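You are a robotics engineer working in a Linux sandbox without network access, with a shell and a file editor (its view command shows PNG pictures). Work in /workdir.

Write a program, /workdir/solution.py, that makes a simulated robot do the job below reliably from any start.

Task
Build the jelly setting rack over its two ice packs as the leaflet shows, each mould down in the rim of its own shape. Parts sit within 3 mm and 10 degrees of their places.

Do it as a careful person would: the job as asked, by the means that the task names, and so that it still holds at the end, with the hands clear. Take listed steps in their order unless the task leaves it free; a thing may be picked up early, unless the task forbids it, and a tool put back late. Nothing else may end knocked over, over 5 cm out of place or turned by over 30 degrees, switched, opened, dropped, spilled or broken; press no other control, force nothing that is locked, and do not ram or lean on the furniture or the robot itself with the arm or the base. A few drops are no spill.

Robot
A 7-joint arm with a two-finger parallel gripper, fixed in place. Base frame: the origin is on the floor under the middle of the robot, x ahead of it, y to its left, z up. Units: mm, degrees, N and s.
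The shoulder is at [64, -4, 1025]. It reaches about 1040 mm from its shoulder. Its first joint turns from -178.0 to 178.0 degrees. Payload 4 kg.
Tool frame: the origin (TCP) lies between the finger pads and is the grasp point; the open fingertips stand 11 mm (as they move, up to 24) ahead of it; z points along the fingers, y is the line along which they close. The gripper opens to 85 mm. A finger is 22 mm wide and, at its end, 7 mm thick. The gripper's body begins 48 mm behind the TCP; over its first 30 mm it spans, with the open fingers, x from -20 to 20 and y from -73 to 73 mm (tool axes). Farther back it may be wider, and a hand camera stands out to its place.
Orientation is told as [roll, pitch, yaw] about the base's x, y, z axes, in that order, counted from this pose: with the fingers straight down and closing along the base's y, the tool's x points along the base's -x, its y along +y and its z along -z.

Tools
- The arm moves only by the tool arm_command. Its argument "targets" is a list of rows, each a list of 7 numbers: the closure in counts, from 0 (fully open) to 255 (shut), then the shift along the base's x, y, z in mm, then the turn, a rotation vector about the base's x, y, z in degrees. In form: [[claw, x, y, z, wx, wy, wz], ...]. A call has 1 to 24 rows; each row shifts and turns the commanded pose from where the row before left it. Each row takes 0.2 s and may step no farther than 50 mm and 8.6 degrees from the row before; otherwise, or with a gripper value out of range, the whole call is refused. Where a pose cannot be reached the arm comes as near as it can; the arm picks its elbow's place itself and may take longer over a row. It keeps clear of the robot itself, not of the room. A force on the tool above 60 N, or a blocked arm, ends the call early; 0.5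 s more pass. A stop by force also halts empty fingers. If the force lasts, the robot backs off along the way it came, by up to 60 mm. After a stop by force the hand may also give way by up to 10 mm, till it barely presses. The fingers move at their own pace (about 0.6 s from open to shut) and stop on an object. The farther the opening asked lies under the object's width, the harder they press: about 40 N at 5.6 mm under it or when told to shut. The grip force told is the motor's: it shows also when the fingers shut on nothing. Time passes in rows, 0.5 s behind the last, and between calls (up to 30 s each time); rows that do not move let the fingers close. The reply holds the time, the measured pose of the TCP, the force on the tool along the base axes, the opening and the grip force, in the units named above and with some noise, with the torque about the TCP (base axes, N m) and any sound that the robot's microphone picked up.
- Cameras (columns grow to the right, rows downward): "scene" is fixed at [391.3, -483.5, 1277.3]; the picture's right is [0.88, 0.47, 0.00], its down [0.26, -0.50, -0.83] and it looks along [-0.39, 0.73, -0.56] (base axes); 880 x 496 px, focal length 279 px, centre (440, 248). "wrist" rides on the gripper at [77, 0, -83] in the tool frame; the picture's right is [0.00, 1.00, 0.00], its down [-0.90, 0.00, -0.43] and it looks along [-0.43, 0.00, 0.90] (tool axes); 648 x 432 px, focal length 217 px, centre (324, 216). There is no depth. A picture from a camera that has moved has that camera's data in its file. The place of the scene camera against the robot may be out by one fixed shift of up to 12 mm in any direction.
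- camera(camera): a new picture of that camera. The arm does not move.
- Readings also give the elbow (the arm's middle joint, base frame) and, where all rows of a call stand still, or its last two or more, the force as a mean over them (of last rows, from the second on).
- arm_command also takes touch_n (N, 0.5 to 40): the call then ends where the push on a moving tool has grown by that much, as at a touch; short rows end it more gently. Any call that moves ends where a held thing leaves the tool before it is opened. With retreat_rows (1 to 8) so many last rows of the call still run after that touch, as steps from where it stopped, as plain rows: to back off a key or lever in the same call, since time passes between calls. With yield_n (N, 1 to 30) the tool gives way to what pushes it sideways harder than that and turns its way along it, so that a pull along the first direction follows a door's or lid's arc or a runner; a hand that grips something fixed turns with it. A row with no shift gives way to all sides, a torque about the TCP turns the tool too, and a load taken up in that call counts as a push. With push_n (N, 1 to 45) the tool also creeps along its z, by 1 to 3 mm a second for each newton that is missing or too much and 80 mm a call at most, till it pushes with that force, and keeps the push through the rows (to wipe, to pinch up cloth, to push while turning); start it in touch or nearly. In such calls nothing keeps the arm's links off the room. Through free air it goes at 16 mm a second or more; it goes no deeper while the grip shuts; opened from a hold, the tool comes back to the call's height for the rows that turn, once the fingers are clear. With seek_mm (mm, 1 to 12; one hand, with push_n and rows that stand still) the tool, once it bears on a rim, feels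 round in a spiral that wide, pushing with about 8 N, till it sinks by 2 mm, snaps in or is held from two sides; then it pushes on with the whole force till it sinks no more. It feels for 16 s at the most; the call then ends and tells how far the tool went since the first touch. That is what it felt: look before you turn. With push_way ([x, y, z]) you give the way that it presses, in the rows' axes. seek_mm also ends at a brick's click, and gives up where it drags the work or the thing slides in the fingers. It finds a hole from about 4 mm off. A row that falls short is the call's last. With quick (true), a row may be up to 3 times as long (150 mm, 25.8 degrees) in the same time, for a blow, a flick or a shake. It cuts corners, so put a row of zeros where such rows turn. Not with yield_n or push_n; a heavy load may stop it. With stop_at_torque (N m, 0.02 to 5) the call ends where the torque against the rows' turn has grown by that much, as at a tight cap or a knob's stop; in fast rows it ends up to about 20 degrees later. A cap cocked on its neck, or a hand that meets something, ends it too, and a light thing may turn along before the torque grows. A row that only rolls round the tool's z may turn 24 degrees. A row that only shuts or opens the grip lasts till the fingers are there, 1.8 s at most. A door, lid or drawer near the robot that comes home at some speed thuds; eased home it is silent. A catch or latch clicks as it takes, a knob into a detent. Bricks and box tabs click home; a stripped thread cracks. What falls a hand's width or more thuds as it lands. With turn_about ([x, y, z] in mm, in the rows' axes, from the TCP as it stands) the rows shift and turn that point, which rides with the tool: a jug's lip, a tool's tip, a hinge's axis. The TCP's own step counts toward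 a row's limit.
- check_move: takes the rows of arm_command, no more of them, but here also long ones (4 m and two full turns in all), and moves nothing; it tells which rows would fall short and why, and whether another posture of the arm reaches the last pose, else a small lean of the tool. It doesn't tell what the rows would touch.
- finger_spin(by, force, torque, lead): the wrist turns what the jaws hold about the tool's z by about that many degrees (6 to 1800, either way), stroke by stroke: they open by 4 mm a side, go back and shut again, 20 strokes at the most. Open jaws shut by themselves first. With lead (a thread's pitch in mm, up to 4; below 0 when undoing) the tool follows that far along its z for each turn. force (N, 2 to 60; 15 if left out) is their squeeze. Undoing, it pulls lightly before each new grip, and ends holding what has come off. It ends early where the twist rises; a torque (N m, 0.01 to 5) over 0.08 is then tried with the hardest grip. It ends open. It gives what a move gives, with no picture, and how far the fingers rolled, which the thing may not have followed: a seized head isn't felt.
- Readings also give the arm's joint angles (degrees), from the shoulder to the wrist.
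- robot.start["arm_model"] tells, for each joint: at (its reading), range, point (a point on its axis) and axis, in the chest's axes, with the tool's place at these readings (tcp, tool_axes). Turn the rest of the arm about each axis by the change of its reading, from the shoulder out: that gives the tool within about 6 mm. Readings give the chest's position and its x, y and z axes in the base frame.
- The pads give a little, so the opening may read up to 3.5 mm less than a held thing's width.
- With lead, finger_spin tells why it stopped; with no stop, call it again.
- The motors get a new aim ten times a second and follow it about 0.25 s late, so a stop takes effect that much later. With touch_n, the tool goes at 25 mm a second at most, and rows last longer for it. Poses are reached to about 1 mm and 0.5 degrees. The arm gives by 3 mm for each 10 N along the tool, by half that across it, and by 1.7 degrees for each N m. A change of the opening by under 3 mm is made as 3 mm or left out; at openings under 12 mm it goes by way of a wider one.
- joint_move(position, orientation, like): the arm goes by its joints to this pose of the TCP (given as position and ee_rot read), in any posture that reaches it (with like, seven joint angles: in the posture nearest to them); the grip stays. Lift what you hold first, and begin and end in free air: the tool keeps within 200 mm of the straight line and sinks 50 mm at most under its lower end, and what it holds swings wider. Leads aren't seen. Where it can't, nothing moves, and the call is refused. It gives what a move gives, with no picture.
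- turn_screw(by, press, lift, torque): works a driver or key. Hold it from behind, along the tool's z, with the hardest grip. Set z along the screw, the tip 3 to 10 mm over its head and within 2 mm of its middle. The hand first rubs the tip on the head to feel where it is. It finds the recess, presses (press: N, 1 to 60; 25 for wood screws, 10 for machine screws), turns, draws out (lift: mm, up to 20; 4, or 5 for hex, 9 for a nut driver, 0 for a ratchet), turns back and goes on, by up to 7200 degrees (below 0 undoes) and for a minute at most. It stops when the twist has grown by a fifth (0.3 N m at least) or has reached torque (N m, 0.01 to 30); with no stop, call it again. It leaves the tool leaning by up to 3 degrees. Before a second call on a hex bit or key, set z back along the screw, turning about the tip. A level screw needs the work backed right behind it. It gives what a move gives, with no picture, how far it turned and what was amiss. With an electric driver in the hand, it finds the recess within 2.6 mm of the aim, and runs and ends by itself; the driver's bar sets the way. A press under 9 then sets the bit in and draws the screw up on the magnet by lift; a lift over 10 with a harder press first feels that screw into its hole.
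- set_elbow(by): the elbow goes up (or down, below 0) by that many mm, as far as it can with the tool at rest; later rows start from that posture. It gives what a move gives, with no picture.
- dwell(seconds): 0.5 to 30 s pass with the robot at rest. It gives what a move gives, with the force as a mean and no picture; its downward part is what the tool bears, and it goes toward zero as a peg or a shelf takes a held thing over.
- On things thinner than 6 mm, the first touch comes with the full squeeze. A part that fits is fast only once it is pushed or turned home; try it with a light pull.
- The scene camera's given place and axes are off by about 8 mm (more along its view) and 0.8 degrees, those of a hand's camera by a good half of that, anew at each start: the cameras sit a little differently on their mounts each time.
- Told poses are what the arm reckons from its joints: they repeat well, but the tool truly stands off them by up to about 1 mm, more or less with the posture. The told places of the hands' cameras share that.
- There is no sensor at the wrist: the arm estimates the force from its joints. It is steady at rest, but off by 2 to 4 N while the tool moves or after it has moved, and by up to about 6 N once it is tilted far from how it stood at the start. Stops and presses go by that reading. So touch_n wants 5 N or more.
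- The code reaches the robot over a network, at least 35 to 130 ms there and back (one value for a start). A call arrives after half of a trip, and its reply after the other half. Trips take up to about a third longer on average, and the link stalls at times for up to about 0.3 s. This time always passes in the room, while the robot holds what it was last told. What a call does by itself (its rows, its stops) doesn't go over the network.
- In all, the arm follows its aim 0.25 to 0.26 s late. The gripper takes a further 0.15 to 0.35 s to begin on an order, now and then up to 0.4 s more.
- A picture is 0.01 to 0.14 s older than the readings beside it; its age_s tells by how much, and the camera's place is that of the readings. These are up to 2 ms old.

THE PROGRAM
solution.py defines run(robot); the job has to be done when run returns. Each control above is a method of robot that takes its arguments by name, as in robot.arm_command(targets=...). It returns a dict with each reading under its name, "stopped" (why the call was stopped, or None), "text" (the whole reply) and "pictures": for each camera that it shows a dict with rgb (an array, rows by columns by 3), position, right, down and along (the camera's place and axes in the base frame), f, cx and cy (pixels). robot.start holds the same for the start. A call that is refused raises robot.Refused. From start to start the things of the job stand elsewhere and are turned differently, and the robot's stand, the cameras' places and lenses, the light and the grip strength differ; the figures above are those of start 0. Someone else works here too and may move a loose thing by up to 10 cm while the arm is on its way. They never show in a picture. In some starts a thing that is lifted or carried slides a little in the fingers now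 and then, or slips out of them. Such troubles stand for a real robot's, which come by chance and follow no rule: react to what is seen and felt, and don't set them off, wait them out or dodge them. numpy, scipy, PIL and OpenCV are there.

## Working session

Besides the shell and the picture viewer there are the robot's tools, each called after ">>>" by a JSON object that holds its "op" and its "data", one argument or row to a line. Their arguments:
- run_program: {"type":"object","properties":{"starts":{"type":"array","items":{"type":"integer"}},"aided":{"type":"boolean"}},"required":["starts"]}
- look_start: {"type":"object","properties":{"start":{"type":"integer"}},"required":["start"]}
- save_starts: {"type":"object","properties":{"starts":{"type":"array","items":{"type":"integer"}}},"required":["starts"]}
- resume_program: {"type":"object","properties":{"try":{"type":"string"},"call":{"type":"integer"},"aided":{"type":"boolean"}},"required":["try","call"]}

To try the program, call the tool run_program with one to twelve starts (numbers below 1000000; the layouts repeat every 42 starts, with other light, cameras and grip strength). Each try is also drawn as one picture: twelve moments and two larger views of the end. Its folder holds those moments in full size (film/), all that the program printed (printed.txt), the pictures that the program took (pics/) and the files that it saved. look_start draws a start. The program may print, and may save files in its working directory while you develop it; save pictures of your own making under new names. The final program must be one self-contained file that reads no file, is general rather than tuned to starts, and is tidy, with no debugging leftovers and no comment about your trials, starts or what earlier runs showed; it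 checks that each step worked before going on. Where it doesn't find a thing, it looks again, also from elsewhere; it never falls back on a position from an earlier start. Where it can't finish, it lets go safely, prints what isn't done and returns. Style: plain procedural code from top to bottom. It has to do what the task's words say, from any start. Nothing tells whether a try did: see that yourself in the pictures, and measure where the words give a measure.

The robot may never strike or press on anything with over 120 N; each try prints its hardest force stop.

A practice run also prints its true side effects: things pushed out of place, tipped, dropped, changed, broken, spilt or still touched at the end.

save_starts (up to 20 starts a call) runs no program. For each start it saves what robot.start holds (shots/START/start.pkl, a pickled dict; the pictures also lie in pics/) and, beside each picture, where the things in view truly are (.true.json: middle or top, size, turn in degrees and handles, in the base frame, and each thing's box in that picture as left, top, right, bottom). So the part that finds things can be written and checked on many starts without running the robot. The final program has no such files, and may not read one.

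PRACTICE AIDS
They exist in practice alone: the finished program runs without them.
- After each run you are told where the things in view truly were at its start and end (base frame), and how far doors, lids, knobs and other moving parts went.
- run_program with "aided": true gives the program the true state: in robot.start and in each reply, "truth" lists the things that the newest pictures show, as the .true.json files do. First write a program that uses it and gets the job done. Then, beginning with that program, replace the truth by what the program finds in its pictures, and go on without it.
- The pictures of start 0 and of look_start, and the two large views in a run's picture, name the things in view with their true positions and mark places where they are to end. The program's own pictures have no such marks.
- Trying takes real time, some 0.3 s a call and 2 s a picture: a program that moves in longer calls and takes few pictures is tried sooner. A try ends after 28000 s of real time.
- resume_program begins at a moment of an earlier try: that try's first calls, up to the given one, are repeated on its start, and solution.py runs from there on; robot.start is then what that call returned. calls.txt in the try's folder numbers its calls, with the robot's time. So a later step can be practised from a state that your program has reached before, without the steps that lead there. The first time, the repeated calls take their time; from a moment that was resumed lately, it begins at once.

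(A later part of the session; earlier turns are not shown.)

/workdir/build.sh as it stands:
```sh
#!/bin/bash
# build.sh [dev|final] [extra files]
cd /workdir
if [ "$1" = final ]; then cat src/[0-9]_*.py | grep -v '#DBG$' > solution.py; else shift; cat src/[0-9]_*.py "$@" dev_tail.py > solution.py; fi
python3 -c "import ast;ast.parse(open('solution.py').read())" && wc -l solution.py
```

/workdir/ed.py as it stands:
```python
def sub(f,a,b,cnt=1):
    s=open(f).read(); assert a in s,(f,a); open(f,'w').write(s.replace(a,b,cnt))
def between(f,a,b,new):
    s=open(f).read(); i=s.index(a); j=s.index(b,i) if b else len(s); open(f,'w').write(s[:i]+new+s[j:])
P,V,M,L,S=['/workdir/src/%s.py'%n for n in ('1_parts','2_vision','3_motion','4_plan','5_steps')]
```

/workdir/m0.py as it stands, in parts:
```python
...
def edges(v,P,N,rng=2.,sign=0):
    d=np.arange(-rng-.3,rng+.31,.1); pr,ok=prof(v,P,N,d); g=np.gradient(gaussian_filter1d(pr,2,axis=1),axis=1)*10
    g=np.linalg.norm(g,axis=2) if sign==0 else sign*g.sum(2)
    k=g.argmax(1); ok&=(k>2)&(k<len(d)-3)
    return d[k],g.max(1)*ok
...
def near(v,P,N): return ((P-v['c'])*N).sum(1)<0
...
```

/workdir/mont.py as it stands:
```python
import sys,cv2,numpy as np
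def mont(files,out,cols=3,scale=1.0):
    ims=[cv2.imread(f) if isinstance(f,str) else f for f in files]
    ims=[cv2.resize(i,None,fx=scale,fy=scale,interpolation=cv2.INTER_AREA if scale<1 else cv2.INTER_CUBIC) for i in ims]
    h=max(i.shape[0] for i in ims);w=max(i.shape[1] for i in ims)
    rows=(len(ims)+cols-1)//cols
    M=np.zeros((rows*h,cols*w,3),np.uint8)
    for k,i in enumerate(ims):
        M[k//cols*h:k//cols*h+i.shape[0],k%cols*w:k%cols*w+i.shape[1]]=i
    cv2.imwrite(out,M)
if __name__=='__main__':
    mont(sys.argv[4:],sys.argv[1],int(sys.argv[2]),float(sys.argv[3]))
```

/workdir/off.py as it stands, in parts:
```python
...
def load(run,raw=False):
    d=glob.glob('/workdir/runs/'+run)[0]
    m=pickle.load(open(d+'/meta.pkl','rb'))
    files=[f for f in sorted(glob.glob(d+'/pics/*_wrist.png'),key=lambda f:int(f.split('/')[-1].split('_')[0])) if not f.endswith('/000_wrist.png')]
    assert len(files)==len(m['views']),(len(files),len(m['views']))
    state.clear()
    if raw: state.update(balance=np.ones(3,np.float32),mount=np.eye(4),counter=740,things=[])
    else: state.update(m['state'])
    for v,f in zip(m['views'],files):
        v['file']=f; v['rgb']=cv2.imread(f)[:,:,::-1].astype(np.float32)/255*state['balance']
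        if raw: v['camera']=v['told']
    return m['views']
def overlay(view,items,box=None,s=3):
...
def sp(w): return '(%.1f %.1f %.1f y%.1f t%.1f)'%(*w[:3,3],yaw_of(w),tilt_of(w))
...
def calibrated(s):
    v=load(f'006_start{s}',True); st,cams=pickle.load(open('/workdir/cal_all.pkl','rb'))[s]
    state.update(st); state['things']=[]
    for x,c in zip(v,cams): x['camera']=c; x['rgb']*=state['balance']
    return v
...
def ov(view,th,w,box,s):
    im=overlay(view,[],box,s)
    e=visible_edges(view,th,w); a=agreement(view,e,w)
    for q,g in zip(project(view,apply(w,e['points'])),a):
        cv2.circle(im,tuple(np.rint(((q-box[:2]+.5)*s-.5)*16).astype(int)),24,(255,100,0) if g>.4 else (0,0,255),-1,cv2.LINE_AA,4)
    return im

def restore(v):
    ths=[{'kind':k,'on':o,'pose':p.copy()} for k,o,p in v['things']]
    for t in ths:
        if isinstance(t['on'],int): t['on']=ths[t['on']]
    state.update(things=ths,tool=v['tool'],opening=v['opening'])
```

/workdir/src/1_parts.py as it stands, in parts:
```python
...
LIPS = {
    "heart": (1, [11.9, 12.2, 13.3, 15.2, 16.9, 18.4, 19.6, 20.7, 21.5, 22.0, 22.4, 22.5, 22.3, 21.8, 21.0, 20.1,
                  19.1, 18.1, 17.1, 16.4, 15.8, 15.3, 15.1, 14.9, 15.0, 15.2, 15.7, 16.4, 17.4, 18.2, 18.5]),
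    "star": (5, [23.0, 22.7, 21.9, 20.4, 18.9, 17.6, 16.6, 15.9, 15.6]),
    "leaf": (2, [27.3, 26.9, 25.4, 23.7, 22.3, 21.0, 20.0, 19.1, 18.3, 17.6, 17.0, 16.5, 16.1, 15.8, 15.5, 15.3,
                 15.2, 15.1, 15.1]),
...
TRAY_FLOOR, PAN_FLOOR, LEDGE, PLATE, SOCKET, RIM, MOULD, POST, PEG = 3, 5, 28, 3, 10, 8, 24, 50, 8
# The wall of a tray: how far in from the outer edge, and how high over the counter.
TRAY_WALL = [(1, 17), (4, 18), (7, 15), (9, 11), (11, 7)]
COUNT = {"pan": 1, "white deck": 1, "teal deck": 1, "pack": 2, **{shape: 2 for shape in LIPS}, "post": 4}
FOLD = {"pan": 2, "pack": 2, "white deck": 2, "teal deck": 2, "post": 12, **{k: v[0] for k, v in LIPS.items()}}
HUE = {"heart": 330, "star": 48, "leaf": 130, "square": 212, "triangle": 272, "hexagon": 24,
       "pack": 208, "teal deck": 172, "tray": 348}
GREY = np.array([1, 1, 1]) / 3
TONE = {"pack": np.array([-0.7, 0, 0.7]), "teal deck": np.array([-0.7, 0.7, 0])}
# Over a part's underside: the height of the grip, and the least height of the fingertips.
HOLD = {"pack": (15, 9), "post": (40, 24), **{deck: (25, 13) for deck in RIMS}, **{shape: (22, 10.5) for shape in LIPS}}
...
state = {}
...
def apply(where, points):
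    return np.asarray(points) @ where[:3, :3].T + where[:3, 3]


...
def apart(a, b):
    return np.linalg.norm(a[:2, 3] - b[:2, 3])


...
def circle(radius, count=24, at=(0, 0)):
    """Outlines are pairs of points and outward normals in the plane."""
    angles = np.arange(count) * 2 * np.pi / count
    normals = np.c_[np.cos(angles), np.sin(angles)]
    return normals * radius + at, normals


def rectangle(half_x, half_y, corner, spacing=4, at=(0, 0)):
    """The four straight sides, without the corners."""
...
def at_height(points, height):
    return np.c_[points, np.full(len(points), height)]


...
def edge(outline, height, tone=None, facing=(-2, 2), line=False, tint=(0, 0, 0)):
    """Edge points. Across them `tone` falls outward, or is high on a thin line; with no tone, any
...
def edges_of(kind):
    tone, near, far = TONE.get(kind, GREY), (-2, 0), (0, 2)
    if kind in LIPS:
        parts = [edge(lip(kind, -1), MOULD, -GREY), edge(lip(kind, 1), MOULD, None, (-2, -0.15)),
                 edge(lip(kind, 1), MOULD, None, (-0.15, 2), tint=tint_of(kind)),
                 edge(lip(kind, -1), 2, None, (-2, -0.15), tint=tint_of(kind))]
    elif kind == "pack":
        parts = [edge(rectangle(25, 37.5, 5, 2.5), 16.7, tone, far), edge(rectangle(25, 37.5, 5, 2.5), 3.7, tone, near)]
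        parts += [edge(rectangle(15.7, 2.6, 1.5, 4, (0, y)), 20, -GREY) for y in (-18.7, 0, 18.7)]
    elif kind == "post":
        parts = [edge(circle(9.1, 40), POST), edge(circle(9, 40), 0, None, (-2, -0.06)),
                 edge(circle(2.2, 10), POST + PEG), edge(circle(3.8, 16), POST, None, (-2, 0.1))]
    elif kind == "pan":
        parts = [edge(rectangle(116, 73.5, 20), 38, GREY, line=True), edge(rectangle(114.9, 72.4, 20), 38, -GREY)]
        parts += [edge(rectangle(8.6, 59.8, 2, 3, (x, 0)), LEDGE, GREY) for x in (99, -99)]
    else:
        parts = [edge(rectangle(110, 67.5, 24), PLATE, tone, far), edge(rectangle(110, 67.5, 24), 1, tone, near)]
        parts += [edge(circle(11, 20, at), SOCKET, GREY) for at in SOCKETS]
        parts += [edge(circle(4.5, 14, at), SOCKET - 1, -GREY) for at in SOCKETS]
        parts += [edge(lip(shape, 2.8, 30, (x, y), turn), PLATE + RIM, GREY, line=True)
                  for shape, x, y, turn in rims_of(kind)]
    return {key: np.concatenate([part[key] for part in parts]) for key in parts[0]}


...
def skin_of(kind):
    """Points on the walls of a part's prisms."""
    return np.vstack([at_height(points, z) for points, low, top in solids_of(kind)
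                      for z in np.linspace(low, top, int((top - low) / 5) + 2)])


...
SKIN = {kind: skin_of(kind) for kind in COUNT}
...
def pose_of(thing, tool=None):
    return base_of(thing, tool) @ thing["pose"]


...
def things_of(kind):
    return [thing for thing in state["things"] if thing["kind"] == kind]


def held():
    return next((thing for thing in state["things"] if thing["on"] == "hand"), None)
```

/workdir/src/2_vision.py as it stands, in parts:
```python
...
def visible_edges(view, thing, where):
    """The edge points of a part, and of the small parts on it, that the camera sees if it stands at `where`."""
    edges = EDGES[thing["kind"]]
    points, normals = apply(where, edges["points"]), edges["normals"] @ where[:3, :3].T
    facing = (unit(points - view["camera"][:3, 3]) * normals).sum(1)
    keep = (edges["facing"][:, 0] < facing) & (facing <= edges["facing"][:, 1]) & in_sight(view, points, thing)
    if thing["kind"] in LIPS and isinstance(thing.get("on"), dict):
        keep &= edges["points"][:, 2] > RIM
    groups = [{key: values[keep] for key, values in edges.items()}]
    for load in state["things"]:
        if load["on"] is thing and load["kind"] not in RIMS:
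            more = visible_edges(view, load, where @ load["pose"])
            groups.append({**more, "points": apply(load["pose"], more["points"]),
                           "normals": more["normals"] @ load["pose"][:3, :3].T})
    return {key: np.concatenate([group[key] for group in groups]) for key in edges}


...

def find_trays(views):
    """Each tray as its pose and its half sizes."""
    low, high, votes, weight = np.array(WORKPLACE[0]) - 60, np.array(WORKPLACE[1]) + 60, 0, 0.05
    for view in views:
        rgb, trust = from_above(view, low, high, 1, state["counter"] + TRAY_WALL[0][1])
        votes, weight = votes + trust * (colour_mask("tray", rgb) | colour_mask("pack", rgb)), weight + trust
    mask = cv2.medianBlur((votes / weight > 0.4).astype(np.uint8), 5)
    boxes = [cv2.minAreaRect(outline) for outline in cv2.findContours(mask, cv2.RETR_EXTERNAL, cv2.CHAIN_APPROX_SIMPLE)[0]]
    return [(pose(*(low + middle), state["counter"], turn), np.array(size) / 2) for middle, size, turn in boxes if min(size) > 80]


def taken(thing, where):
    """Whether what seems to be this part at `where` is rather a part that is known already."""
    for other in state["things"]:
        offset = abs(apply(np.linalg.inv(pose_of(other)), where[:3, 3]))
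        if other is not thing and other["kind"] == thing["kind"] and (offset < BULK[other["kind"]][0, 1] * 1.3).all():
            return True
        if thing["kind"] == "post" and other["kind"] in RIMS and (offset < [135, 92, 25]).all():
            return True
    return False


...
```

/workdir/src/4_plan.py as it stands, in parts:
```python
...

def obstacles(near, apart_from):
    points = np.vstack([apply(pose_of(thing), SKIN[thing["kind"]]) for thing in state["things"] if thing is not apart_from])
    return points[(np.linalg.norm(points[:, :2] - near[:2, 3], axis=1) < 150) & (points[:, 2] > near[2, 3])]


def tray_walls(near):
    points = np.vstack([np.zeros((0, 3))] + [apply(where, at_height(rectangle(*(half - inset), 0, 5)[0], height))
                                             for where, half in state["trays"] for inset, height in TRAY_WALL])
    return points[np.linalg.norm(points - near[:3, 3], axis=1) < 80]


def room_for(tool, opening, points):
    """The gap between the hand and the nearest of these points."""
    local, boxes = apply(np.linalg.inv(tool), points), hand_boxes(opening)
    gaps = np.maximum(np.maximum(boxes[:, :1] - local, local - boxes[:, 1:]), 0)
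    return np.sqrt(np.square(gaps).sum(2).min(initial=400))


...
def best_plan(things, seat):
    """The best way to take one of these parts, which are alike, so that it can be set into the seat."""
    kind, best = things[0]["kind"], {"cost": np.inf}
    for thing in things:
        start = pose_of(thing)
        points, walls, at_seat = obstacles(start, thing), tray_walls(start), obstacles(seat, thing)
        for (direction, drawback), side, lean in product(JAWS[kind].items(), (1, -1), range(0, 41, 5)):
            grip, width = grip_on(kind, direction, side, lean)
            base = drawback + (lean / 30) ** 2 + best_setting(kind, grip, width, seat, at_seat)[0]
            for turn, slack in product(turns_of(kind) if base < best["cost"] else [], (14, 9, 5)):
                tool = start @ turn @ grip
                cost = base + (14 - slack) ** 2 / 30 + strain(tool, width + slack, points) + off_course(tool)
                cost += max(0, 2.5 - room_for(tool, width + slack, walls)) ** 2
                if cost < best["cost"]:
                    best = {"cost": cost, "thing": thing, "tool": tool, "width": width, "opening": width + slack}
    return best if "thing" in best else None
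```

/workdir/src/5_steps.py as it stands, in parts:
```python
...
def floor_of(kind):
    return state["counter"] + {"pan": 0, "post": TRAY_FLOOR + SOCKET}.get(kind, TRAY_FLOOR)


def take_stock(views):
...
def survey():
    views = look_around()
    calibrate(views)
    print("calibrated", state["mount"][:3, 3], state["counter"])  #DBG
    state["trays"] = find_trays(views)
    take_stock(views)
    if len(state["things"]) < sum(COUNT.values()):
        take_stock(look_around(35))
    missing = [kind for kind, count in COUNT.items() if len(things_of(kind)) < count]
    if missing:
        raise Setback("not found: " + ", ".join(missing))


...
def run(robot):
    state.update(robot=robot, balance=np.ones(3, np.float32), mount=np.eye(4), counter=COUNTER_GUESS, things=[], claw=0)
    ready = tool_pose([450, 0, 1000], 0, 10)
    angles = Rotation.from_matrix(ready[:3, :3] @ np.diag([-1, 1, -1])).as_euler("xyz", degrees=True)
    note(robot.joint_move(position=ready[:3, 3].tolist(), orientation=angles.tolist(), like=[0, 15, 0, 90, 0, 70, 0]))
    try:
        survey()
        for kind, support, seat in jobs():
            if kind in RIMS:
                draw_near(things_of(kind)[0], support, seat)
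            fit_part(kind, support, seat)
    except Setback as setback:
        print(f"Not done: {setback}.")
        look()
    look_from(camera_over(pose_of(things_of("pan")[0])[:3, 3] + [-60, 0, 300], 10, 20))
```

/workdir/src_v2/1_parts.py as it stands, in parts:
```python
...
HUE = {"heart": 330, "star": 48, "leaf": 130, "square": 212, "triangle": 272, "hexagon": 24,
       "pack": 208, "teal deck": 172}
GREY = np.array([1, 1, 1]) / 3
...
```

```bash
cd /workdir && python3 - <<'E'
from ed import *
between(V,'def find_trays(','def taken(','')
sub(S,'''    state["trays"] = find_trays(views)
''','')
sub(P,'"teal deck": 172, "tray": 348}','"teal deck": 172, "wide tray": 350, "narrow tray": 350}')
between(P,'# The wall of a tray','HUE =','''TRAYS = {"wide tray": (167.5, 134.5), "narrow tray": (136.5, 56.5)}
# The wall of a tray: how far in from its outer edge, and how high.
TRAY_WALL = [(1, 17), (4, 18), (7, 15), (9, 11), (11, 7)]
COUNT = {"pan": 1, "white deck": 1, "teal deck": 1, "pack": 2, **{shape: 2 for shape in LIPS}, "post": 4,
         "wide tray": 2, "narrow tray": 1}
FOLD = {**{kind: 2 for kind in COUNT}, **{shape: fold for shape, (fold, _) in LIPS.items()}, "post": 12}
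''')
sub(P,'''TONE = {"pack": np.array([-0.7, 0, 0.7]), "teal deck": np.array([-0.7, 0.7, 0])}''',
'''TONE = {"pack": np.array([-0.7, 0, 0.7]), "teal deck": np.array([-0.7, 0.7, 0]),
        **{tray: np.array([0.5, -0.8, 0]) for tray in TRAYS}}''')
sub(P,'''    elif kind == "pan":
        parts =''','''    elif kind in TRAYS:
        parts = [edge(rectangle(*TRAYS[kind], 20), 17, tone)]
    elif kind == "pan":
        parts =''')
sub(P,'''    if kind == "pan":
        return [(rectangle(117''','''    if kind in TRAYS:
        return [(rectangle(*TRAYS[kind], 0)[0], 0, TRAY_FLOOR - 1)]
    if kind == "pan":
        return [(rectangle(117''')
sub(P,'''    """Points on the walls of a part's prisms."""
''','''    """Points on the walls of a part."""
    if kind in TRAYS:
        return np.vstack([at_height(rectangle(*np.subtract(TRAYS[kind], inset), 0, 5)[0], z) for inset, z in TRAY_WALL])
''')
between(L,'def obstacles(','def room_for(','''def obstacles(near, apart_from, trays=False):
    """Points on the other parts around a pose, or on the trays' walls."""
    points = np.vstack([apply(pose_of(thing), SKIN[thing["kind"]]) for thing in state["things"]
                        if thing is not apart_from and (thing["kind"] in TRAYS) == trays])
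    return points[(np.linalg.norm(points[:, :2] - near[:2, 3], axis=1) < (80 if trays else 150)) & (points[:, 2] > near[2, 3])]


''')
sub(L,'tray_walls(start)','obstacles(start, thing, trays=True)')
sub(S,'{"pan": 0, "post": TRAY_FLOOR + SOCKET}.get(kind, TRAY_FLOOR)','(0 if kind not in HOLD else TRAY_FLOOR + SOCKET if kind == "post" else TRAY_FLOOR)')
E
cat > t5.py <<'E'
from off import *
import io,contextlib
out={}
for s in map(int,sys.argv[1:]):
    v=calibrated(s); state['tool']=v[-1]['tool']; t=time.time(); qs={}
    _find=find
    def find(th,*a):
        r=_find(th,*a); qs[th['kind']]=[round(float(q),2) for _,q in r]; return r
    import builtins
    take_stock.__globals__['find']=find
    with contextlib.redirect_stdout(io.StringIO()): take_stock(v)
    find=take_stock.__globals__['find']=_find
    print(s,len(state['things']),'%.0fs'%(time.time()-t),'missing',[k for k in COUNT if len(things_of(k))<COUNT[k]],' '.join(k[:6]+str(q) for k,q in qs.items()),[sp(t['pose']) for t in state['things'] if t['kind'] in TRAYS],flush=True)
    pickle.dump(state['things'],open(f'stock_{s}.pkl','wb'))
E
export OMP_NUM_THREADS=1 OPENBLAS_NUM_THREADS=1; python3 t5.py 0 1 2 3 5 7 & python3 t5.py 9 10 12 14 16 18; wait
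```

```text
0 23 42s missing ['wide tray'] pan[0.77] white [0.68] teal d[0.84] pack[0.96, 0.96] heart[0.94, 0.85] star[0.98, 0.96] leaf[0.99, 0.99] square[0.99, 0.99] triang[0.97, 0.99] hexago[0.96, 0.98] post[0.85, 0.7, 0.7, 0.65, 0.62] wide t[0.84, 0.61] narrow[0.68, 0.6] ['(607.9 -56.6 739.0 y7.2 t0.0)', '(481.5 279.5 739.0 y95.2 t0.0)']
9 23 42s missing ['wide tray'] pan[0.7] white [0.62] teal d[0.67] pack[0.95, 0.94] heart[0.9, 0.85] star[0.98, 0.95] leaf[0.99, 0.99] square[0.99, 0.98] triang[0.98, 0.98] hexago[0.99, 0.98] post[0.77, 0.75, 0.72, 0.7] wide t[0.93] narrow[0.88, 0.55] ['(657.5 -42.1 737.4 y2.1 t0.0)', '(544.5 272.6 737.4 y84.8 t0.0)']
10 24 43s missing [] pan[0.87] white [0.54] teal d[0.61] pack[0.89, 0.9] heart[0.89, 0.88] star[0.98, 0.94] leaf[0.99, 0.98] square[0.99, 0.98] triang[0.97, 0.98] hexago[0.96, 0.95] post[0.77, 0.76, 0.73, 0.68] wide t[0.77, 0.58, 0.48] narrow[0.72] ['(505.3 30.3 739.7 y-1.4 t0.0)', '(544.2 663.6 739.7 y6.1 t0.0)', '(616.4 28.8 739.7 y88.6 t0.0)']
1 23 43s missing ['wide tray'] pan[0.89] white [0.66] teal d[0.71] pack[0.94, 0.94] heart[0.91, 0.84] star[0.92, 0.96] leaf[0.98, 0.98] square[0.99, 0.97] triang[0.94, 0.98] hexago[0.98, 0.98] post[0.64, 0.64, 0.64, 0.59, 0.5] wide t[0.8, 0.58, 0.53] narrow[0.68, 0.58] ['(518.0 -41.0 741.7 y4.1 t0.0)', '(628.4 -31.9 741.7 y94.0 t0.0)']
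12 23 40s missing ['wide tray'] pan[0.91] white [0.69] teal d[0.82] pack[0.96, 0.96] heart[0.75, 0.72] star[0.95, 0.95] leaf[0.99, 0.99] square[0.99, 0.98] triang[0.98, 0.98] hexago[0.98, 0.9] post[0.84, 0.81, 0.79, 0.76, 0.56, 0.54, 0.52] wide t[0.65, 0.48, 0.46] narrow[0.53] ['(563.4 11.6 739.8 y176.9 t0.0)', '(448.1 18.2 739.8 y87.0 t0.0)']
2 23 41s missing ['wide tray'] pan[0.71] white [0.61] teal d[0.71] pack[0.94, 0.94] heart[0.88, 0.87] star[0.95, 0.96] leaf[0.99, 0.98] square[0.99, 0.99] triang[0.98, 0.97] hexago[0.98, 0.96] post[0.73, 0.74, 0.7, 0.69, 0.45] wide t[0.71] narrow[0.58] ['(615.6 2.7 739.9 y-1.7 t0.0)', '(500.6 6.3 739.9 y88.4 t0.0)']
14 22 40s missing ['wide tray', 'narrow tray'] pan[0.82] white [0.75] teal d[0.79] pack[0.95, 0.96] heart[0.91, 0.9] star[0.97, 0.95] leaf[0.98, 0.97] square[0.99, 0.99] triang[0.98, 0.98] hexago[0.98, 0.98] post[0.77, 0.72, 0.67, 0.61, 0.51, 0.51, 0.5] wide t[0.94, 0.58, 0.57, 0.54] narrow[] ['(557.1 -94.2 740.4 y176.2 t0.0)']
3 24 40s missing [] pan[0.81] white [0.67] teal d[0.77] pack[0.96, 0.96] heart[0.74, 0.63] star[0.9, 0.94] leaf[0.99, 0.98] square[0.99, 0.98] triang[0.99, 0.94] hexago[0.95, 0.7] post[0.71, 0.66, 0.63, 0.54, 0.48] wide t[0.92, 0.66, 0.6] narrow[0.5, 0.6] ['(608.6 -56.9 740.8 y6.5 t0.0)', '(569.2 577.3 740.8 y177.2 t0.0)', '(491.7 274.6 740.8 y88.7 t0.0)']
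16 22 39s missing ['wide tray', 'narrow tray'] pan[0.83] white [0.74] teal d[0.82] pack[0.94, 0.97] heart[0.92, 0.9] star[0.95, 0.9] leaf[0.96, 0.96] square[0.99, 0.97] triang[0.98, 0.97] hexago[0.98, 0.87] post[0.84, 0.85, 0.81, 0.78, 0.6, 0.58, 0.51, 0.45] wide t[0.51] narrow[] ['(614.6 464.7 739.6 y-0.3 t0.0)']
5 23 41s missing ['wide tray'] pan[0.69] white [0.63] teal d[0.77] pack[0.97, 0.97] heart[0.9, 0.89] star[0.98, 0.95] leaf[0.99, 0.99] square[0.99, 0.99] triang[0.99, 0.97] hexago[0.98, 0.9] post[0.76, 0.72, 0.69, 0.68, 0.5] wide t[0.68, 0.52] narrow[0.55] ['(604.4 -37.1 738.5 y175.0 t0.0)', '(494.0 -26.1 738.5 y85.0 t0.0)']
18 22 40s missing ['wide tray'] pan[0.85] white [0.7] teal d[0.76] pack[0.94, 0.92] heart[0.91, 0.87] star[0.97, 0.97] leaf[0.98, 0.98] square[0.99, 0.98] triang[0.98, 0.97] hexago[0.98, 0.97] post[0.83, 0.82, 0.81, 0.76, 0.6, 0.53, 0.45] wide t[] narrow[0.48] ['(549.2 195.5 739.6 y85.0 t0.0)']
7 22 40s missing ['wide tray', 'narrow tray'] pan[0.74] white [0.63] teal d[0.67] pack[0.94, 0.89] heart[0.93, 0.9] star[0.96, 0.97] leaf[0.98, 0.98] square[0.99, 0.98] triang[0.98, 0.97] hexago[0.98, 0.97] post[0.74, 0.74, 0.77, 0.74] wide t[0.66] narrow[] ['(614.1 519.4 739.5 y3.1 t0.0)']
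```

```bash
cd /workdir && python3 - <<'E'
from ed import *
sub(P,'"teal deck": 172, "wide tray": 350, "narrow tray": 350}','"teal deck": 172}')
between(P,'TRAYS = {','HUE =','''COUNT = {"pan": 1, "white deck": 1, "teal deck": 1, "pack": 2, **{shape: 2 for shape in LIPS}, "post": 4}
FOLD = {**{kind: 2 for kind in COUNT}, **{shape: fold for shape, (fold, _) in LIPS.items()}, "post": 12}
''')
sub(P,''',
        **{tray: np.array([0.5, -0.8, 0]) for tray in TRAYS}}''','}')
sub(P,'''    elif kind in TRAYS:
        parts = [edge(rectangle(*TRAYS[kind], 20), 17, tone)]
''','')
sub(P,'''    if kind in TRAYS:
        return [(rectangle(*TRAYS[kind], 0)[0], 0, TRAY_FLOOR - 1)]
''','')
sub(P,'''    if kind in TRAYS:
        return np.vstack([at_height(rectangle(*np.subtract(TRAYS[kind], inset), 0, 5)[0], z) for inset, z in TRAY_WALL])
''','')
between(L,'def obstacles(','def room_for(','''def obstacles(near, apart_from):
    """Points on the other parts around a pose, and those at which the fingers have met something unseen."""
    skins = [apply(pose_of(thing), SKIN[thing["kind"]]) for thing in state["things"] if thing is not apart_from]
    points = np.vstack(skins + state["bumps"])
    return points[(np.linalg.norm(points[:, :2] - near[:2, 3], axis=1) < 150) & (points[:, 2] > near[2, 3])]


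''')
sub(L,'points, walls, at_seat = obstacles(start, thing), obstacles(start, thing, trays=True), obstacles(seat, thing)','points, at_seat = obstacles(start, thing), obstacles(seat, thing)')
sub(L,'''                cost += max(0, 2.5 - room_for(tool, width + slack, walls)) ** 2
''','')
sub(L,'(14, 9, 5)):','(6,) if kind == "pack" else (14, 9, 5)):')
sub(S,'(0 if kind not in HOLD else TRAY_FLOOR + SOCKET if kind == "post" else TRAY_FLOOR)','{"pan": 0, "post": TRAY_FLOOR + SOCKET}.get(kind, TRAY_FLOOR)')
sub(S,'things=[], claw=0)','things=[], bumps=[], claw=0)')
sub(P,'''edge(circle(9.1, 40), POST), edge(circle(9, 40), 0, None, (-2, -0.06)),
                 edge(circle(2.2, 10), POST + PEG), edge(circle(3.8, 16), POST, None, (-2, 0.1))]''',
'''edge(circle(9.1, 40), POST, GREY), edge(circle(9, 40), 0, None, (-2, -0.06)),
                 edge(circle(2.2, 10), POST + PEG, GREY), edge(circle(3.8, 16), POST, None, (-2, 0.1))]''')
sub(V,'''    groups = [{key: values[keep] for key, values in edges.items()}]
''','''    groups = [{key: values[keep] for key, values in edges.items()}]
    if thing["kind"] == "post" and where[2, 3] > state["counter"] + 20:
        groups[0]["tone"] *= 0  # off its dark tray, a post may be darker than what is behind it
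''')
sub('off.py',"counter=740,things=[])\ndef calibrated","counter=740,things=[],bumps=[])\ndef calibrated")
sub('off.py',"state.update(st); state['things']=[]","state.update(st); state['things']=[]; state['bumps']=[]")
sub('t5.py',",[sp(t['pose']) for t in state['things'] if t['kind'] in TRAYS]","")
E
./build.sh dev; export OMP_NUM_THREADS=1 OPENBLAS_NUM_THREADS=1; (python3 t5.py 1 3 & python3 t5.py 12 16; wait) | sed 's/pan.*post/post/'
```

```text
1159 solution.py
1 21 20s missing [] post[0.71, 0.7, 0.71, 0.67, 0.47, 0.47]
12 21 21s missing [] post[0.86, 0.84, 0.82, 0.79, 0.6, 0.54, 0.55]
3 21 20s missing [] post[0.77, 0.74, 0.67, 0.58, 0.47]
16 21 20s missing [] post[0.85, 0.83, 0.81, 0.77, 0.59, 0.53, 0.54, 0.52]
```

>>> {"op": "run_program", "data": {
  "starts": [3,0],
  "aided": true
}}

```text
start 3: the program ran to its end; ended at 326 s after 188 calls; force stops 0; side effects: setting leg2 is still touched; picture: runs/009_start3/film.png
truly, at the start (base frame, mm): ice pan middle [671.0, 285.0, 759.0], turned -99.0 degrees; flat ice pack middle [493.0, 363.0, 753.0], turned -91.0 degrees; flat ice pack middle [491.0, 287.0, 753.0], turned -91.0 degrees; mould deck middle [526.0, 580.0, 761.0], turned -93.0 degrees; deep heart mould middle [566.0, 12.0, 755.0], turned -84.0 degrees; deep heart mould middle [492.0, 4.0, 755.0], turned -84.0 degrees; deep star mould middle [509.0, -145.0, 755.0], turned -84.0 degrees; deep star mould middle [641.0, 20.0, 755.0], turned -84.0 degrees; deep leaf mould middle [656.0, -129.0, 755.0], turned -84.0 degrees; deep leaf mould middle [582.0, -137.0, 755.0], turned -84.0 degrees; mould deck middle [681.0, 572.0, 761.0], turned -93.0 degrees; deep square mould middle [722.0, -46.0, 755.0], turned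 -84.0 degrees; deep square mould middle [648.0, -54.0, 755.0], turned -84.0 degrees; deep triangle mould middle [503.0, -70.0, 755.0], turned -84.0 degrees; deep triangle mould middle [718.0, 29.0, 755.0], turned -84.0 degrees; deep hexagon mould middle [573.0, -62.0, 755.0], turned -84.0 degrees
truly, at the end (base frame, mm): ice pan middle [671.0, 285.0, 759.0], turned -99.0 degrees; mould deck middle [670.0, 285.0, 786.0], turned -98.0 degrees; deep heart mould middle [625.0, 233.0, 783.0], turned 81.0 degrees; deep heart mould middle [715.0, 337.0, 783.0], turned -99.0 degrees; deep star mould middle [635.0, 291.0, 783.0], turned -62.0 degrees; deep star mould middle [709.0, 280.0, 783.0], turned -99.0 degrees; deep leaf mould middle [641.0, 348.0, 783.0], turned -96.0 degrees; deep leaf mould middle [698.0, 223.0, 783.0], turned -98.0 degrees; mould deck middle [681.0, 572.0, 761.0], turned -93.0 degrees; deep square mould middle [722.0, -46.0, 755.0], turned -84.0 degrees; deep square mould middle [648.0, -54.0, 755.0], turned -84.0 degrees; deep triangle mould middle [503.0, -70.0, 755.0], turned -84.0 degrees; deep triangle mould middle [718.0, 29.0, 755.0], turned -84.0 degrees; deep hexagon mould middle [573.0, -62.0, 755.0], turned -84.0 degrees; deep hexagon mould middle [731.0, -120.0, 755.0], turned -84.0 degrees; rack leg middle [469.0, 215.0, 778.0], turned -91.0 degrees
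5
    held heart firm [0.7 -0.0 0.5 | 0.1 0.1 0.1] q 0.86 slid [0.7 -0.0 0.5 | 0.1 0.1 0.1] q 0.86 45
    refit white deck (669.0 285.8 768.2 y81.8 t0.0) -> (668.9 285.7 767.9 y81.8 t0.0) q 0.92 [45]
    lowered left -0.5 [-0.3 -0.2 -0.5] [-0.  -0.1  0. ]
    refit white deck (668.9 285.7 768.2 y81.8 t0.0) -> (669.1 285.9 768.0 y81.8 t0.0) q 0.93 [46]
    refit heart (622.4 233.5 770.7 y171.8 t0.1) -> (623.4 235.5 771.3 y171.1 t3.1) q 0.92 [46]
    refit heart (622.4 233.5 770.7 y171.8 t0.1) -> (622.7 234.1 770.6 y171.3 t0.1) q 0.91 [46]
  CHECK heart [ 0.2 -0.5  0. ] turn -0.7 tilt 3.1 q 0.92 [ 0.2 -0.1 -0.6]
STEP post (737.5 375.0 778.2 y81.8 t0.0)
  plan post cost 0.6 width 18.0 open 32.0
    travel [465.5 172.9 843.3] [30. 15.  0.] reach 380 miss 0.9 [8.0, 27.6, -18.1, 119.6, 19.8, 20.0, -11.1]
    refit post (467.9 174.2 753.2 y-0.1 t0.0) -> (467.5 174.1 753.3 y7.9 t0.0) q 0.67 [47]
    refit post (508.8 215.1 753.2 y-0.1 t0.0) -> (508.4 215.1 753.4 y-0.1 t0.0) q 0.72 [47]
    refit post (507.8 173.3 753.2 y-0.1 t0.0) -> (507.4 173.3 753.4 y-0.1 t0.1) q 0.81 [47]
    refit post (469.0 215.7 753.2 y-0.0 t0.0) -> (468.6 216.1 753.4 y3.9 t0.0) q 0.75 [47]
    gripped left 0.2 width 18.2
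    refit post (467.5 174.1 753.2 y-0.1 t0.0) -> (470.3 175.9 752.9 y-4.0 t0.1) q 0.62 [48]
    travel [732.9 372.3 845.4] [22. 15.  0.] reach 701 miss 0.6 [25.4, 65.4, -15.4, 36.7, 17.6, 64.1, -13.5]
    TRUE deep heart mould [-43.7  27.2  26.3] yaw -1 tilt 0 mine 0.5 49
    held post firm [0.4 0.1 0.1 | 0.1 0.4 0.2] q 0.36 slid [9.0 0.9 -3.3 | -0.5 9.9 1.8] q 0.75 49
    refit white deck (669.1 285.9 768.2 y81.8 t0.0) -> (669.4 286.3 768.3 y81.7 t0.0) q 0.67 [49]
Trying again: the post can't be set down as it is held.
    TRUE deep heart mould [-58.4  26.3  69.4] yaw 1 tilt 0 mine 9.8 50
    travel [649.1 394.4 920. ] [ 4. 18.  0.] reach 656 miss 1.0 [34.2, 50.6, -9.6, 54.5, 20.5, 61.6, -43.1]
    TRUE deep leaf mould [-57.   44.5 105.5] yaw -7 tilt 0 mine 13.4 51
    travel [707.1 289.  920. ] [54. 18.  0.] reach 656 miss 0.8 [7.5, 54.1, -31.8, 53.3, 18.5, 61.9, 23.3]
    TRUE deep star mould [-51.4   7.8 106.1] yaw 0 tilt 0 mine 13.0 52
Not done: no recovery yet.
    TRUE deep star mould [-51.4   7.8 106.1] yaw 0 tilt 0 mine 13.0 53
    travel [566.8 278.3 935.9] [10. 20.  0.] reach 520 miss 0.7 [26.2, 30.6, -10.2, 90.7, 20.2, 42.4, -37.0]
    TRUE deep star mould [  8.9  -1.6 146. ] yaw -9 tilt 0 mine 15.1 54
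real seconds 317.12912225723267 cpu 34.198123384 sim None

start 0: the program ran to its end; ended at 405 s after 225 calls; force stops 0; side effects: setting leg2 is still touched; picture: runs/009_start0/film.png
truly, at the start (base frame, mm): ice pan middle [690.0, 289.0, 759.0], turned -92.0 degrees; flat ice pack middle [473.0, 370.0, 753.0], turned -85.0 degrees; flat ice pack middle [479.0, 294.0, 753.0], turned -85.0 degrees; mould deck middle [530.0, 621.0, 761.0], turned -100.0 degrees; deep heart mould middle [563.0, 13.0, 755.0], turned -83.0 degrees; deep heart mould middle [489.0, 4.0, 755.0], turned -83.0 degrees; deep star mould middle [508.0, -145.0, 755.0], turned -83.0 degrees; deep star mould middle [638.0, 22.0, 755.0], turned -83.0 degrees; deep leaf mould middle [655.0, -126.0, 755.0], turned -83.0 degrees; deep leaf mould middle [580.0, -136.0, 755.0], turned -83.0 degrees; mould deck middle [684.0, 595.0, 761.0], turned -100.0 degrees; deep square mould middle [720.0, -43.0, 755.0], turned -83.0 degrees; deep square mould middle [646.0, -52.0, 755.0], turned -83.0 degrees; deep triangle mould middle [501.0, -70.0, 755.0], turned -83.0 degrees; deep triangle mould middle [715.0, 32.0, 755.0], turned -83.0 degrees; deep hexagon mould middle [571.0, -61.0, 755.0], turned -83.0 degrees
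truly, at the end (base frame, mm): ice pan middle [690.0, 289.0, 759.0], turned -92.0 degrees; mould deck middle [690.0, 289.0, 786.0], turned -92.0 degrees; deep heart mould middle [729.0, 346.0, 783.0], turned -92.0 degrees; deep heart mould middle [651.0, 233.0, 783.0], turned 88.0 degrees; deep star mould middle [655.0, 292.0, 783.0], turned -55.0 degrees; deep star mould middle [730.0, 289.0, 783.0], turned -92.0 degrees; deep leaf mould middle [655.0, 349.0, 783.0], turned -89.0 degrees; deep leaf mould middle [726.0, 230.0, 783.0], turned -91.0 degrees; mould deck middle [684.0, 595.0, 761.0], turned -100.0 degrees; deep square mould middle [720.0, -43.0, 755.0], turned -83.0 degrees; deep square mould middle [646.0, -52.0, 755.0], turned -83.0 degrees; deep triangle mould middle [501.0, -70.0, 755.0], turned -83.0 degrees; deep triangle mould middle [715.0, 32.0, 755.0], turned -83.0 degrees; deep hexagon mould middle [571.0, -61.0, 755.0], turned -83.0 degrees; deep hexagon mould middle [729.0, -117.0, 755.0], turned -83.0 degrees; rack leg middle [465.0, 221.0, 778.0], turned -85.0 degrees
 travel [748.  384.  846.8] [53. 19. -0.] reach 706 miss 2.3 [17.8, 70.0, -37.1, 32.1, 29.6, 65.3, 17.4]
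    TRUE deep heart mould [-54.1   7.5  22.5] yaw -0 tilt 0 mine 0.3 59
    held post firm [-0.5 -0.7 0.1 | -0.0 -0.6 -0.2] q 0.73 slid [6.6 -0.7 -0.1 | -0.2 5.7 1.0] q 0.74 59
    refit white deck (690.8 289.4 767.7 y88.3 t0.0) -> (691.0 289.3 767.3 y88.4 t0.0) q 0.77 [59]
    travel [589.6 310.6 879.9] [-0. 18.  0.] reach 555 miss 2.5 [25.8, 41.7, -16.7, 82.6, 30.3, 46.2, -56.5]
    TRUE deep star mould [41.9 21.2 83.9] yaw -1 tilt 0 mine 1.9 60
    travel [639.7 201.3 879.9] [50. 18.  0.] reach 554 miss 0.9 [-10.0, 48.2, -44.5, 82.4, 31.8, 46.2, 11.1]
    TRUE deep heart mould [  8.  -10.4  75.4] yaw 2 tilt 0 mine 1.4 61
    refit white deck (690.8 289.4 767.7 y88.3 t0.0) -> (690.7 289.5 767.9 y88.3 t0.0) q 0.94 [60, 61]
    travel [748.5 383.5 847. ] [52. 19. -0.] reach 703 miss 0.8 [16.9, 70.7, -41.0, 32.3, 33.3, 65.4, 16.3]
    TRUE deep heart mould [-53.9   8.5  20.3] yaw -0 tilt 0 mine 0.1 62
    held post firm [0.4 1.4 -0.1 | -0.1 0.4 -0.5] q 0.74 slid [7.0 0.6 -1.8 | 0.2 5.0 2.1] q 0.77 62
    refit white deck (690.7 289.5 767.7 y88.3 t0.0) -> (691.5 289.0 767.5 y88.6 t0.0) q 0.73 [62]
    travel [589.5 310.7 879.9] [-0. 18.  0.] reach 555 miss 0.9 [24.3, 41.7, -19.4, 82.9, 33.4, 46.8, -58.8]
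    TRUE deep star mould [39.3 17.9 86.8] yaw -1 tilt 0 mine 0.9 63
    travel [639.7 201.4 879.9] [50. 18.  0.] reach 554 miss 0.7 [-10.9, 49.3, -46.9, 82.0, 34.3, 47.3, 9.1]
    TRUE deep heart mould [  7.2 -11.5  75. ] yaw 2 tilt 0 mine 1.2 64
    refit white deck (690.7 289.5 767.7 y88.3 t0.0) -> (690.7 289.4 767.8 y88.3 t0.0) q 0.94 [63, 64]
Trying again: the post does not go down into its place.
    TRUE deep heart mould [ -5.1 -11.6 113. ] yaw 2 tilt 0 mine 1.2 65
    travel [556.4 248.9 955.3] [-5. 18.  0.] reach 527 miss 0.4 [16.0, 30.8, -25.9, 88.7, 31.6, 53.4, -58.6]
    TRUE deep heart mould [ 45.1   7.9 167.5] yaw -4 tilt 0 mine 1.3 66
    travel [598.1 136.2 955.3] [45. 18.  0.] reach 526 miss 0.6 [-22.5, 37.7, -51.3, 88.8, 26.4, 50.8, 12.8]
    TRUE deep heart mould [ 53.9 -29.7 170.2] yaw 6 tilt 0 mine 0.9 67
Not done: no recovery yet.
    TRUE deep heart mould [ 53.9 -29.7 170.2] yaw 6 tilt 0 mine 0.9 68
    travel [586.9 281.3 935.3] [10. 20.  0.] reach 537 miss 1.0 [15.9, 34.9, -26.1, 86.7, 32.7, 46.7, -45.3]
    TRUE deep star mould [ 18.1   1.7 141. ] yaw -11 tilt 0 mine 1.2 69
real seconds 393.1511664390564 cpu 44.265435589 sim None
```

```bash
cd /workdir && for r in 009_start3 009_start0; do grep -E "TRUE|held|CHECK|lowered|REPLY|nearby" runs/$r/printed.txt | cut -c1-120 | awk '/TRUE/{t=$0; next} /held/{print t; t=""} {print}' | sed 's/  */ /g; s/ mould//; s/deep //' | head -52; done; cat > t7.py <<'E'
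from off import *
ims=[]
for r,ids in (('009_start3',(47,48,49)),('009_start0',(47,48,49,50))):
  V=load(r)
  for i in ids:
    v=V[i]; restore(v)
    th=held() or min(things_of('post'),key=lambda t:apart(t['pose'],v['tool']))
    box=(274,165,374,315)
    ims.append(np.vstack([overlay(v,[],box,2.5),ov(v,th,pose_of(th),box,2.5)]))
mont(ims,'view/a.png',7,1)
E
python3 t7.py
```

```text
 TRUE flat ice pack [0.4 1.3 0.4] yaw -0 tilt 0 mine 0.2 10
 held pack firm [-0.7 -0.1 0.4 | 0.1 -0.4 -0.1] q 0.92 slid [-0.7 -0.1 0.4 | 0.1 -0.4 -0.1] q 0.92 10
 lowered left -0.2 [ 0.4 0.7 -0.2] [-0.1 0. 0.4]
 CHECK pack [ 0.2 0.8 -2.6] turn 0.5 tilt 0.2 q 0.90 [ 0.2 -0.3 -0.7]
 TRUE flat ice pack [0.8 0.7 0.5] yaw -0 tilt 0 mine 0.3 14
 held pack firm [-0.4 -0.3 0.3 | 0.0 -0.4 0.1] q 0.92 slid [-0.4 -0.3 0.3 | 0.0 -0.4 0.1] q 0.92 14
 lowered left -0.3 [ 0.1 0.6 -0.3] [ 0.2 0.3 -0.2]
 CHECK pack [ 0.1 0.6 -2.3] turn 0.1 tilt 0.3 q 0.89 [ 0.2 0. -0.9]
 TRUE deck [0.3 0.9 0.3] yaw 1 tilt 0 mine 0.2 18
 held white deck firm [0.6 -0.1 0.2 | 0.1 -0.1 -0.1] q 0.62 slid [0.6 -0.0 0.3 | 0.2 -0.1 -0.1] q 0.62 18
 TRUE deck [-1.1 0.6 0.2] yaw -0 tilt 0 mine 0.3 19
 held white deck firm [-0.4 0.2 -0.1 | -0.1 -0.1 -0.0] q 0.68 slid [-0.4 0.2 -0.2 | -0.1 -0.2 -0.0] q 0.68 19
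 lowered left 0.2 [-0.4 -0.1 0.2] [-0.2 0. 0.2]
 CHECK white deck [-0.3 0.3 0.1] turn 0.3 tilt 0.2 q 0.67 [-0.3 0.4 0.1]
 TRUE star [0.3 0.8 0.3] yaw -18 tilt 0 mine 0.0 23
 held star firm [0.1 0.1 0.2 | 0.0 -0.1 -0.0] q 0.95 slid [0.1 0.1 0.2 | 0.0 -0.1 -0.0] q 0.95 23
 nearby white deck (669.7 285.7 768.2 y81.6 t0.0) -> (669.8 285.8 768.2 y81.5 t0.0) q 0.58
 lowered left -0.1 [ 0.2 0.7 -0.1] [-0.1 -0.4 0.3]
 CHECK star [0.8 0.9 1.2] turn -0.5 tilt 2.4 q 0.95 [ 0.4 0.7 -0.1]
 TRUE star [ 0.7 1.5 -0.3] yaw -18 tilt 1 mine 0.2 27
 held star firm [-0.0 -0.3 0.0 | 0.1 -0.4 0.1] q 0.95 slid [-0.0 -0.3 0.0 | 0.1 -0.4 0.1] q 0.95 27
 lowered left -0.1 [ 0.3 -0.2 -0.1] [0.2 0.3 0.2]
 CHECK star [-0.8 -0.2 0.5] turn 0.2 tilt 1.7 q 0.93 [-0.3 -0.1 -0.2]
 TRUE leaf [1. 0. 0.3] yaw -30 tilt 0 mine 0.2 31
 held leaf firm [0.1 -0.4 0.1 | 0.0 -0.0 0.0] q 0.75 slid [-1.3 0.4 3.2 | -0.7 -0.2 -2.5] q 0.79 31
 lowered left -0.1 [ 0.3 0.3 -0.1] [-0.1 -0.2 -0.3]
 CHECK leaf [-0.1 0.2 -0.2] turn 0.2 tilt 1.6 q 0.95 [-0.1 0.2 -0.1]
 TRUE leaf [0.5 0.7 2.4] yaw -30 tilt 0 mine 0.0 35
 held leaf firm [0.7 0.2 -0.1 | 0.0 -0.1 1.6] q 0.77 slid [-1.1 1.1 2.9 | -0.4 -0.6 -0.2] q 0.79 35
 lowered left 0.2 [-0.2 -0.2 0.2] [-0. 0. -0.1]
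 CHECK leaf [0.4 0.2 0.3] turn 0.8 tilt 3.9 q 0.95 [0.5 0.4 0.1]
 TRUE heart [-1. 1.6 2. ] yaw -1 tilt 0 mine 0.6 39
 held heart firm [-0.1 0.2 0.8 | 0.1 0.3 0.2] q 0.77 slid [-1.7 0.1 2.3 | 0.0 -0.6 0.4] q 0.84 39
 lowered left -1.1 [-0.1 0.1 -1.1] [-0.2 -0.2 -0.2]
 CHECK heart [ 0.1 0.2 -0.7] turn -1.9 tilt 6.7 q 0.90 [-0.2 -0.4 -1.2]
 CHECK heart [ 0.1 0. -0.4] turn -0.8 tilt 0.6 q 0.91 [ 0.3 0. -0.8]
 TRUE heart [0.7 0.5 0.9] yaw 0 tilt 1 mine 0.2 45
 held heart firm [0.7 -0.0 0.5 | 0.1 0.1 0.1] q 0.86 slid [0.7 -0.0 0.5 | 0.1 0.1 0.1] q 0.86 45
 lowered left -0.5 [-0.3 -0.2 -0.5] [-0. -0.1 0. ]
 CHECK heart [ 0.2 -0.5 0. ] turn -0.7 tilt 3.1 q 0.92 [ 0.2 -0.1 -0.6]
 TRUE heart [-43.7 27.2 26.3] yaw -1 tilt 0 mine 0.5 49
 held post firm [0.4 0.1 0.1 | 0.1 0.4 0.2] q 0.36 slid [9.0 0.9 -3.3 | -0.5 9.9 1.8] q 0.75 49

Trying again: the post can't be set down as it is held.
 TRUE flat ice pack [-1. 0.2 -0.2] yaw 0 tilt 0 mine 0.2 10
 held pack firm [-0.6 0.1 0.7 | 0.0 -0.6 0.0] q 0.92 slid [-0.6 0.1 0.7 | 0.0 -0.6 0.0] q 0.92 10
 lowered left -0.2 [ 0.4 -0.3 -0.2] [-0.2 -0.1 -0.1]
 CHECK pack [-0. 0.2 -2. ] turn 0.1 tilt 1.2 q 0.82 [-0.2 -0.6 -0.6]
 TRUE flat ice pack [-1.2 -0.8 0.7] yaw 0 tilt 0 mine 0.2 14
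 held pack firm [-0.8 -0.3 0.4 | -0.0 -0.8 -0.0] q 0.92 slid [-0.8 -0.3 0.4 | -0.0 -0.8 -0.0] q 0.92 14
 lowered left 0.2 [-0. 0.4 0.2] [ 0.1 0. -0.1]
 CHECK pack [ 0.1 0.1 -1.3] turn 0.1 tilt 0.5 q 0.88 [ 0.1 -0.4 -0.2]
 TRUE deck [-0. -0.2 -0.2] yaw 0 tilt 0 mine 0.6 18
 held white deck firm [0.0 -0.3 -0.2 | 0.3 -0.1 0.0] q 0.64 slid [0.1 -0.2 -0.4 | 0.5 -0.2 0.0] q 0.65 18
 TRUE deck [ 0.2 0.1 -0.3] yaw -0 tilt 0 mine 0.2 19
 held white deck firm [0.0 0.3 -0.5 | 0.0 0.2 -0.1] q 0.69 slid [0.0 0.3 -0.7 | 0.0 0.1 -0.1] q 0.70 19
 lowered left 0.6 [ 0.4 -0.4 0.6] [ 0.1 -0.1 0.3]
 CHECK white deck [-0.4 -0.3 0.4] turn 0.3 tilt 0.1 q 0.73 [-0.4 -0.4 0.5]
 TRUE star [-2.6 -0.1 0.2] yaw -18 tilt 1 mine 0.4 23
 held star firm [-1.7 0.2 0.2 | 0.1 0.1 0.1] q 0.93 slid [-1.7 0.2 0.2 | 0.1 0.1 0.1] q 0.93 23
 lowered left -1.9 [-0.3 0.1 -1.9] [-0. -0. 0.2]
 CHECK star [ 1. 0.7 -0.5] turn 0.2 tilt 0.6 q 0.95 [ 0.5 0.5 -1.5]
 TRUE star [-0.4 0.6 -0.2] yaw -18 tilt 0 mine 0.1 27
 held star firm [-0.4 -0.1 0.1 | 0.0 -0.2 -0.0] q 0.88 slid [-0.4 -0.1 0.1 | 0.0 -0.2 -0.0] q 0.88 27
 lowered left 0.2 [0.2 0.1 0.2] [ 0.1 -0. 0.3]
 CHECK star [-0.6 -0.4 0.4] turn 0.4 tilt 0.4 q 0.90 [-0.5 -0.4 0.2]
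 TRUE leaf [-1.3 1.5 -0.1] yaw -28 tilt 0 mine 0.1 31
 held leaf firm [-0.2 1.0 0.1 | -0.1 -0.1 -1.3] q 0.68 slid [-0.9 1.2 0.5 | -0.7 -1.0 -1.5] q 0.70 31
 lowered left -1.3 [-0.1 -0.1 -1.3] [-0.2 -0.1 -0.2]
 CHECK leaf [ 0.6 0.2 -0.6] turn 0.7 tilt 2.1 q 0.94 [ 0.4 0.2 -1.1]
 TRUE leaf [-0.6 1.5 1.5] yaw -30 tilt 0 mine 0.1 35
 held leaf firm [0.7 0.3 -0.1 | 0.1 -0.1 1.7] q 0.60 slid [-0.8 1.1 2.6 | -0.2 -0.7 0.0] q 0.73 35
 lowered left 0.2 [0.5 0.2 0.2] [-0.2 -0.2 0.3]
 CHECK leaf [ 0.4 -0.4 -0.1] turn 2.9 tilt 3.3 q 0.94 [ 0.3 -0.6 0. ]
 TRUE heart [-0.2 -1.3 0.6] yaw 0 tilt 0 mine 0.7 39
 held heart firm [-0.2 -0.2 0.7 | 0.1 0.2 0.1] q 0.84 slid [-1.4 -0.4 1.8 | 0.0 -0.5 0.3] q 0.86 39
 lowered left -0.7 [-0.4 -0.1 -0.7] [-0. 0.3 0.1]
 CHECK heart [ 0.1 0. -0.6] turn -0.1 tilt 0.9 q 0.90 [-0.1 -0. -0.7]
 TRUE heart [ 0.5 -1.1 0.5] yaw 1 tilt 3 mine 0.3 43
 held heart firm [0.4 -0.7 0.5 | 0.0 1.4 -1.0] q 0.88 slid [0.4 -0.7 0.5 | 0.0 1.4 -1.0] q 0.88 43
 lowered left -0.7 [-0.4 0.1 -0.7] [ 0.1 -0.2 -0.1]
 CHECK heart [ 0.2 -0.4 -0.3] turn -0.4 tilt 1.1 q 0.91 [ 0.2 -0.2 -0.8]
 TRUE heart [-55.2 2.8 20.8] yaw -0 tilt 0 mine 0.4 47
 held post firm [0.1 0.6 -0.0 | -0.0 -0.2 -0.0] q 0.36 slid [-3.6 -0.4 1.2 | 2.3 -0.1 -6.2] q 0.79 47
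 TRUE heart [-54. 8.7 19.6] yaw -0 tilt 0 mine 0.1 50
 held post firm [-0.0 -0.0 -0.2 | 0.0 0.6 0.1] q 0.76 slid [0.5 -0.0 -0.8 | -0.4 0.6 1.5] q 0.79 50
 TRUE heart [-54.4 7.5 22.9] yaw -0 tilt 0 mine 0.2 53
 held post firm [-0.0 -0.5 0.1 | 0.1 -0.1 0.3] q 0.74 slid [6.4 -1.1 -0.2 | 0.3 5.5 1.9] q 0.78 53
 TRUE heart [-54.2 7.7 21.9] yaw -1 tilt 0 mine 0.3 56
 held post firm [0.2 0.0 0.1 | 0.1 0.3 0.3] q 0.73 slid [6.8 -0.2 -0.8 | 0.2 5.5 1.6] q 0.75 56
 TRUE heart [-54.1 7.5 22.5] yaw -0 tilt 0 mine 0.3 59
 held post firm [-0.5 -0.7 0.1 | -0.0 -0.6 -0.2] q 0.73 slid [6.6 -0.7 -0.1 | -0.2 5.7 1.0] q 0.74 59
 TRUE heart [-53.9 8.5 20.3] yaw -0 tilt 0 mine 0.1 62
 held post firm [0.4 1.4 -0.1 | -0.1 0.4 -0.5] q 0.74 slid [7.0 0.6 -1.8 | 0.2 5.0 2.1] q 0.77 62
```

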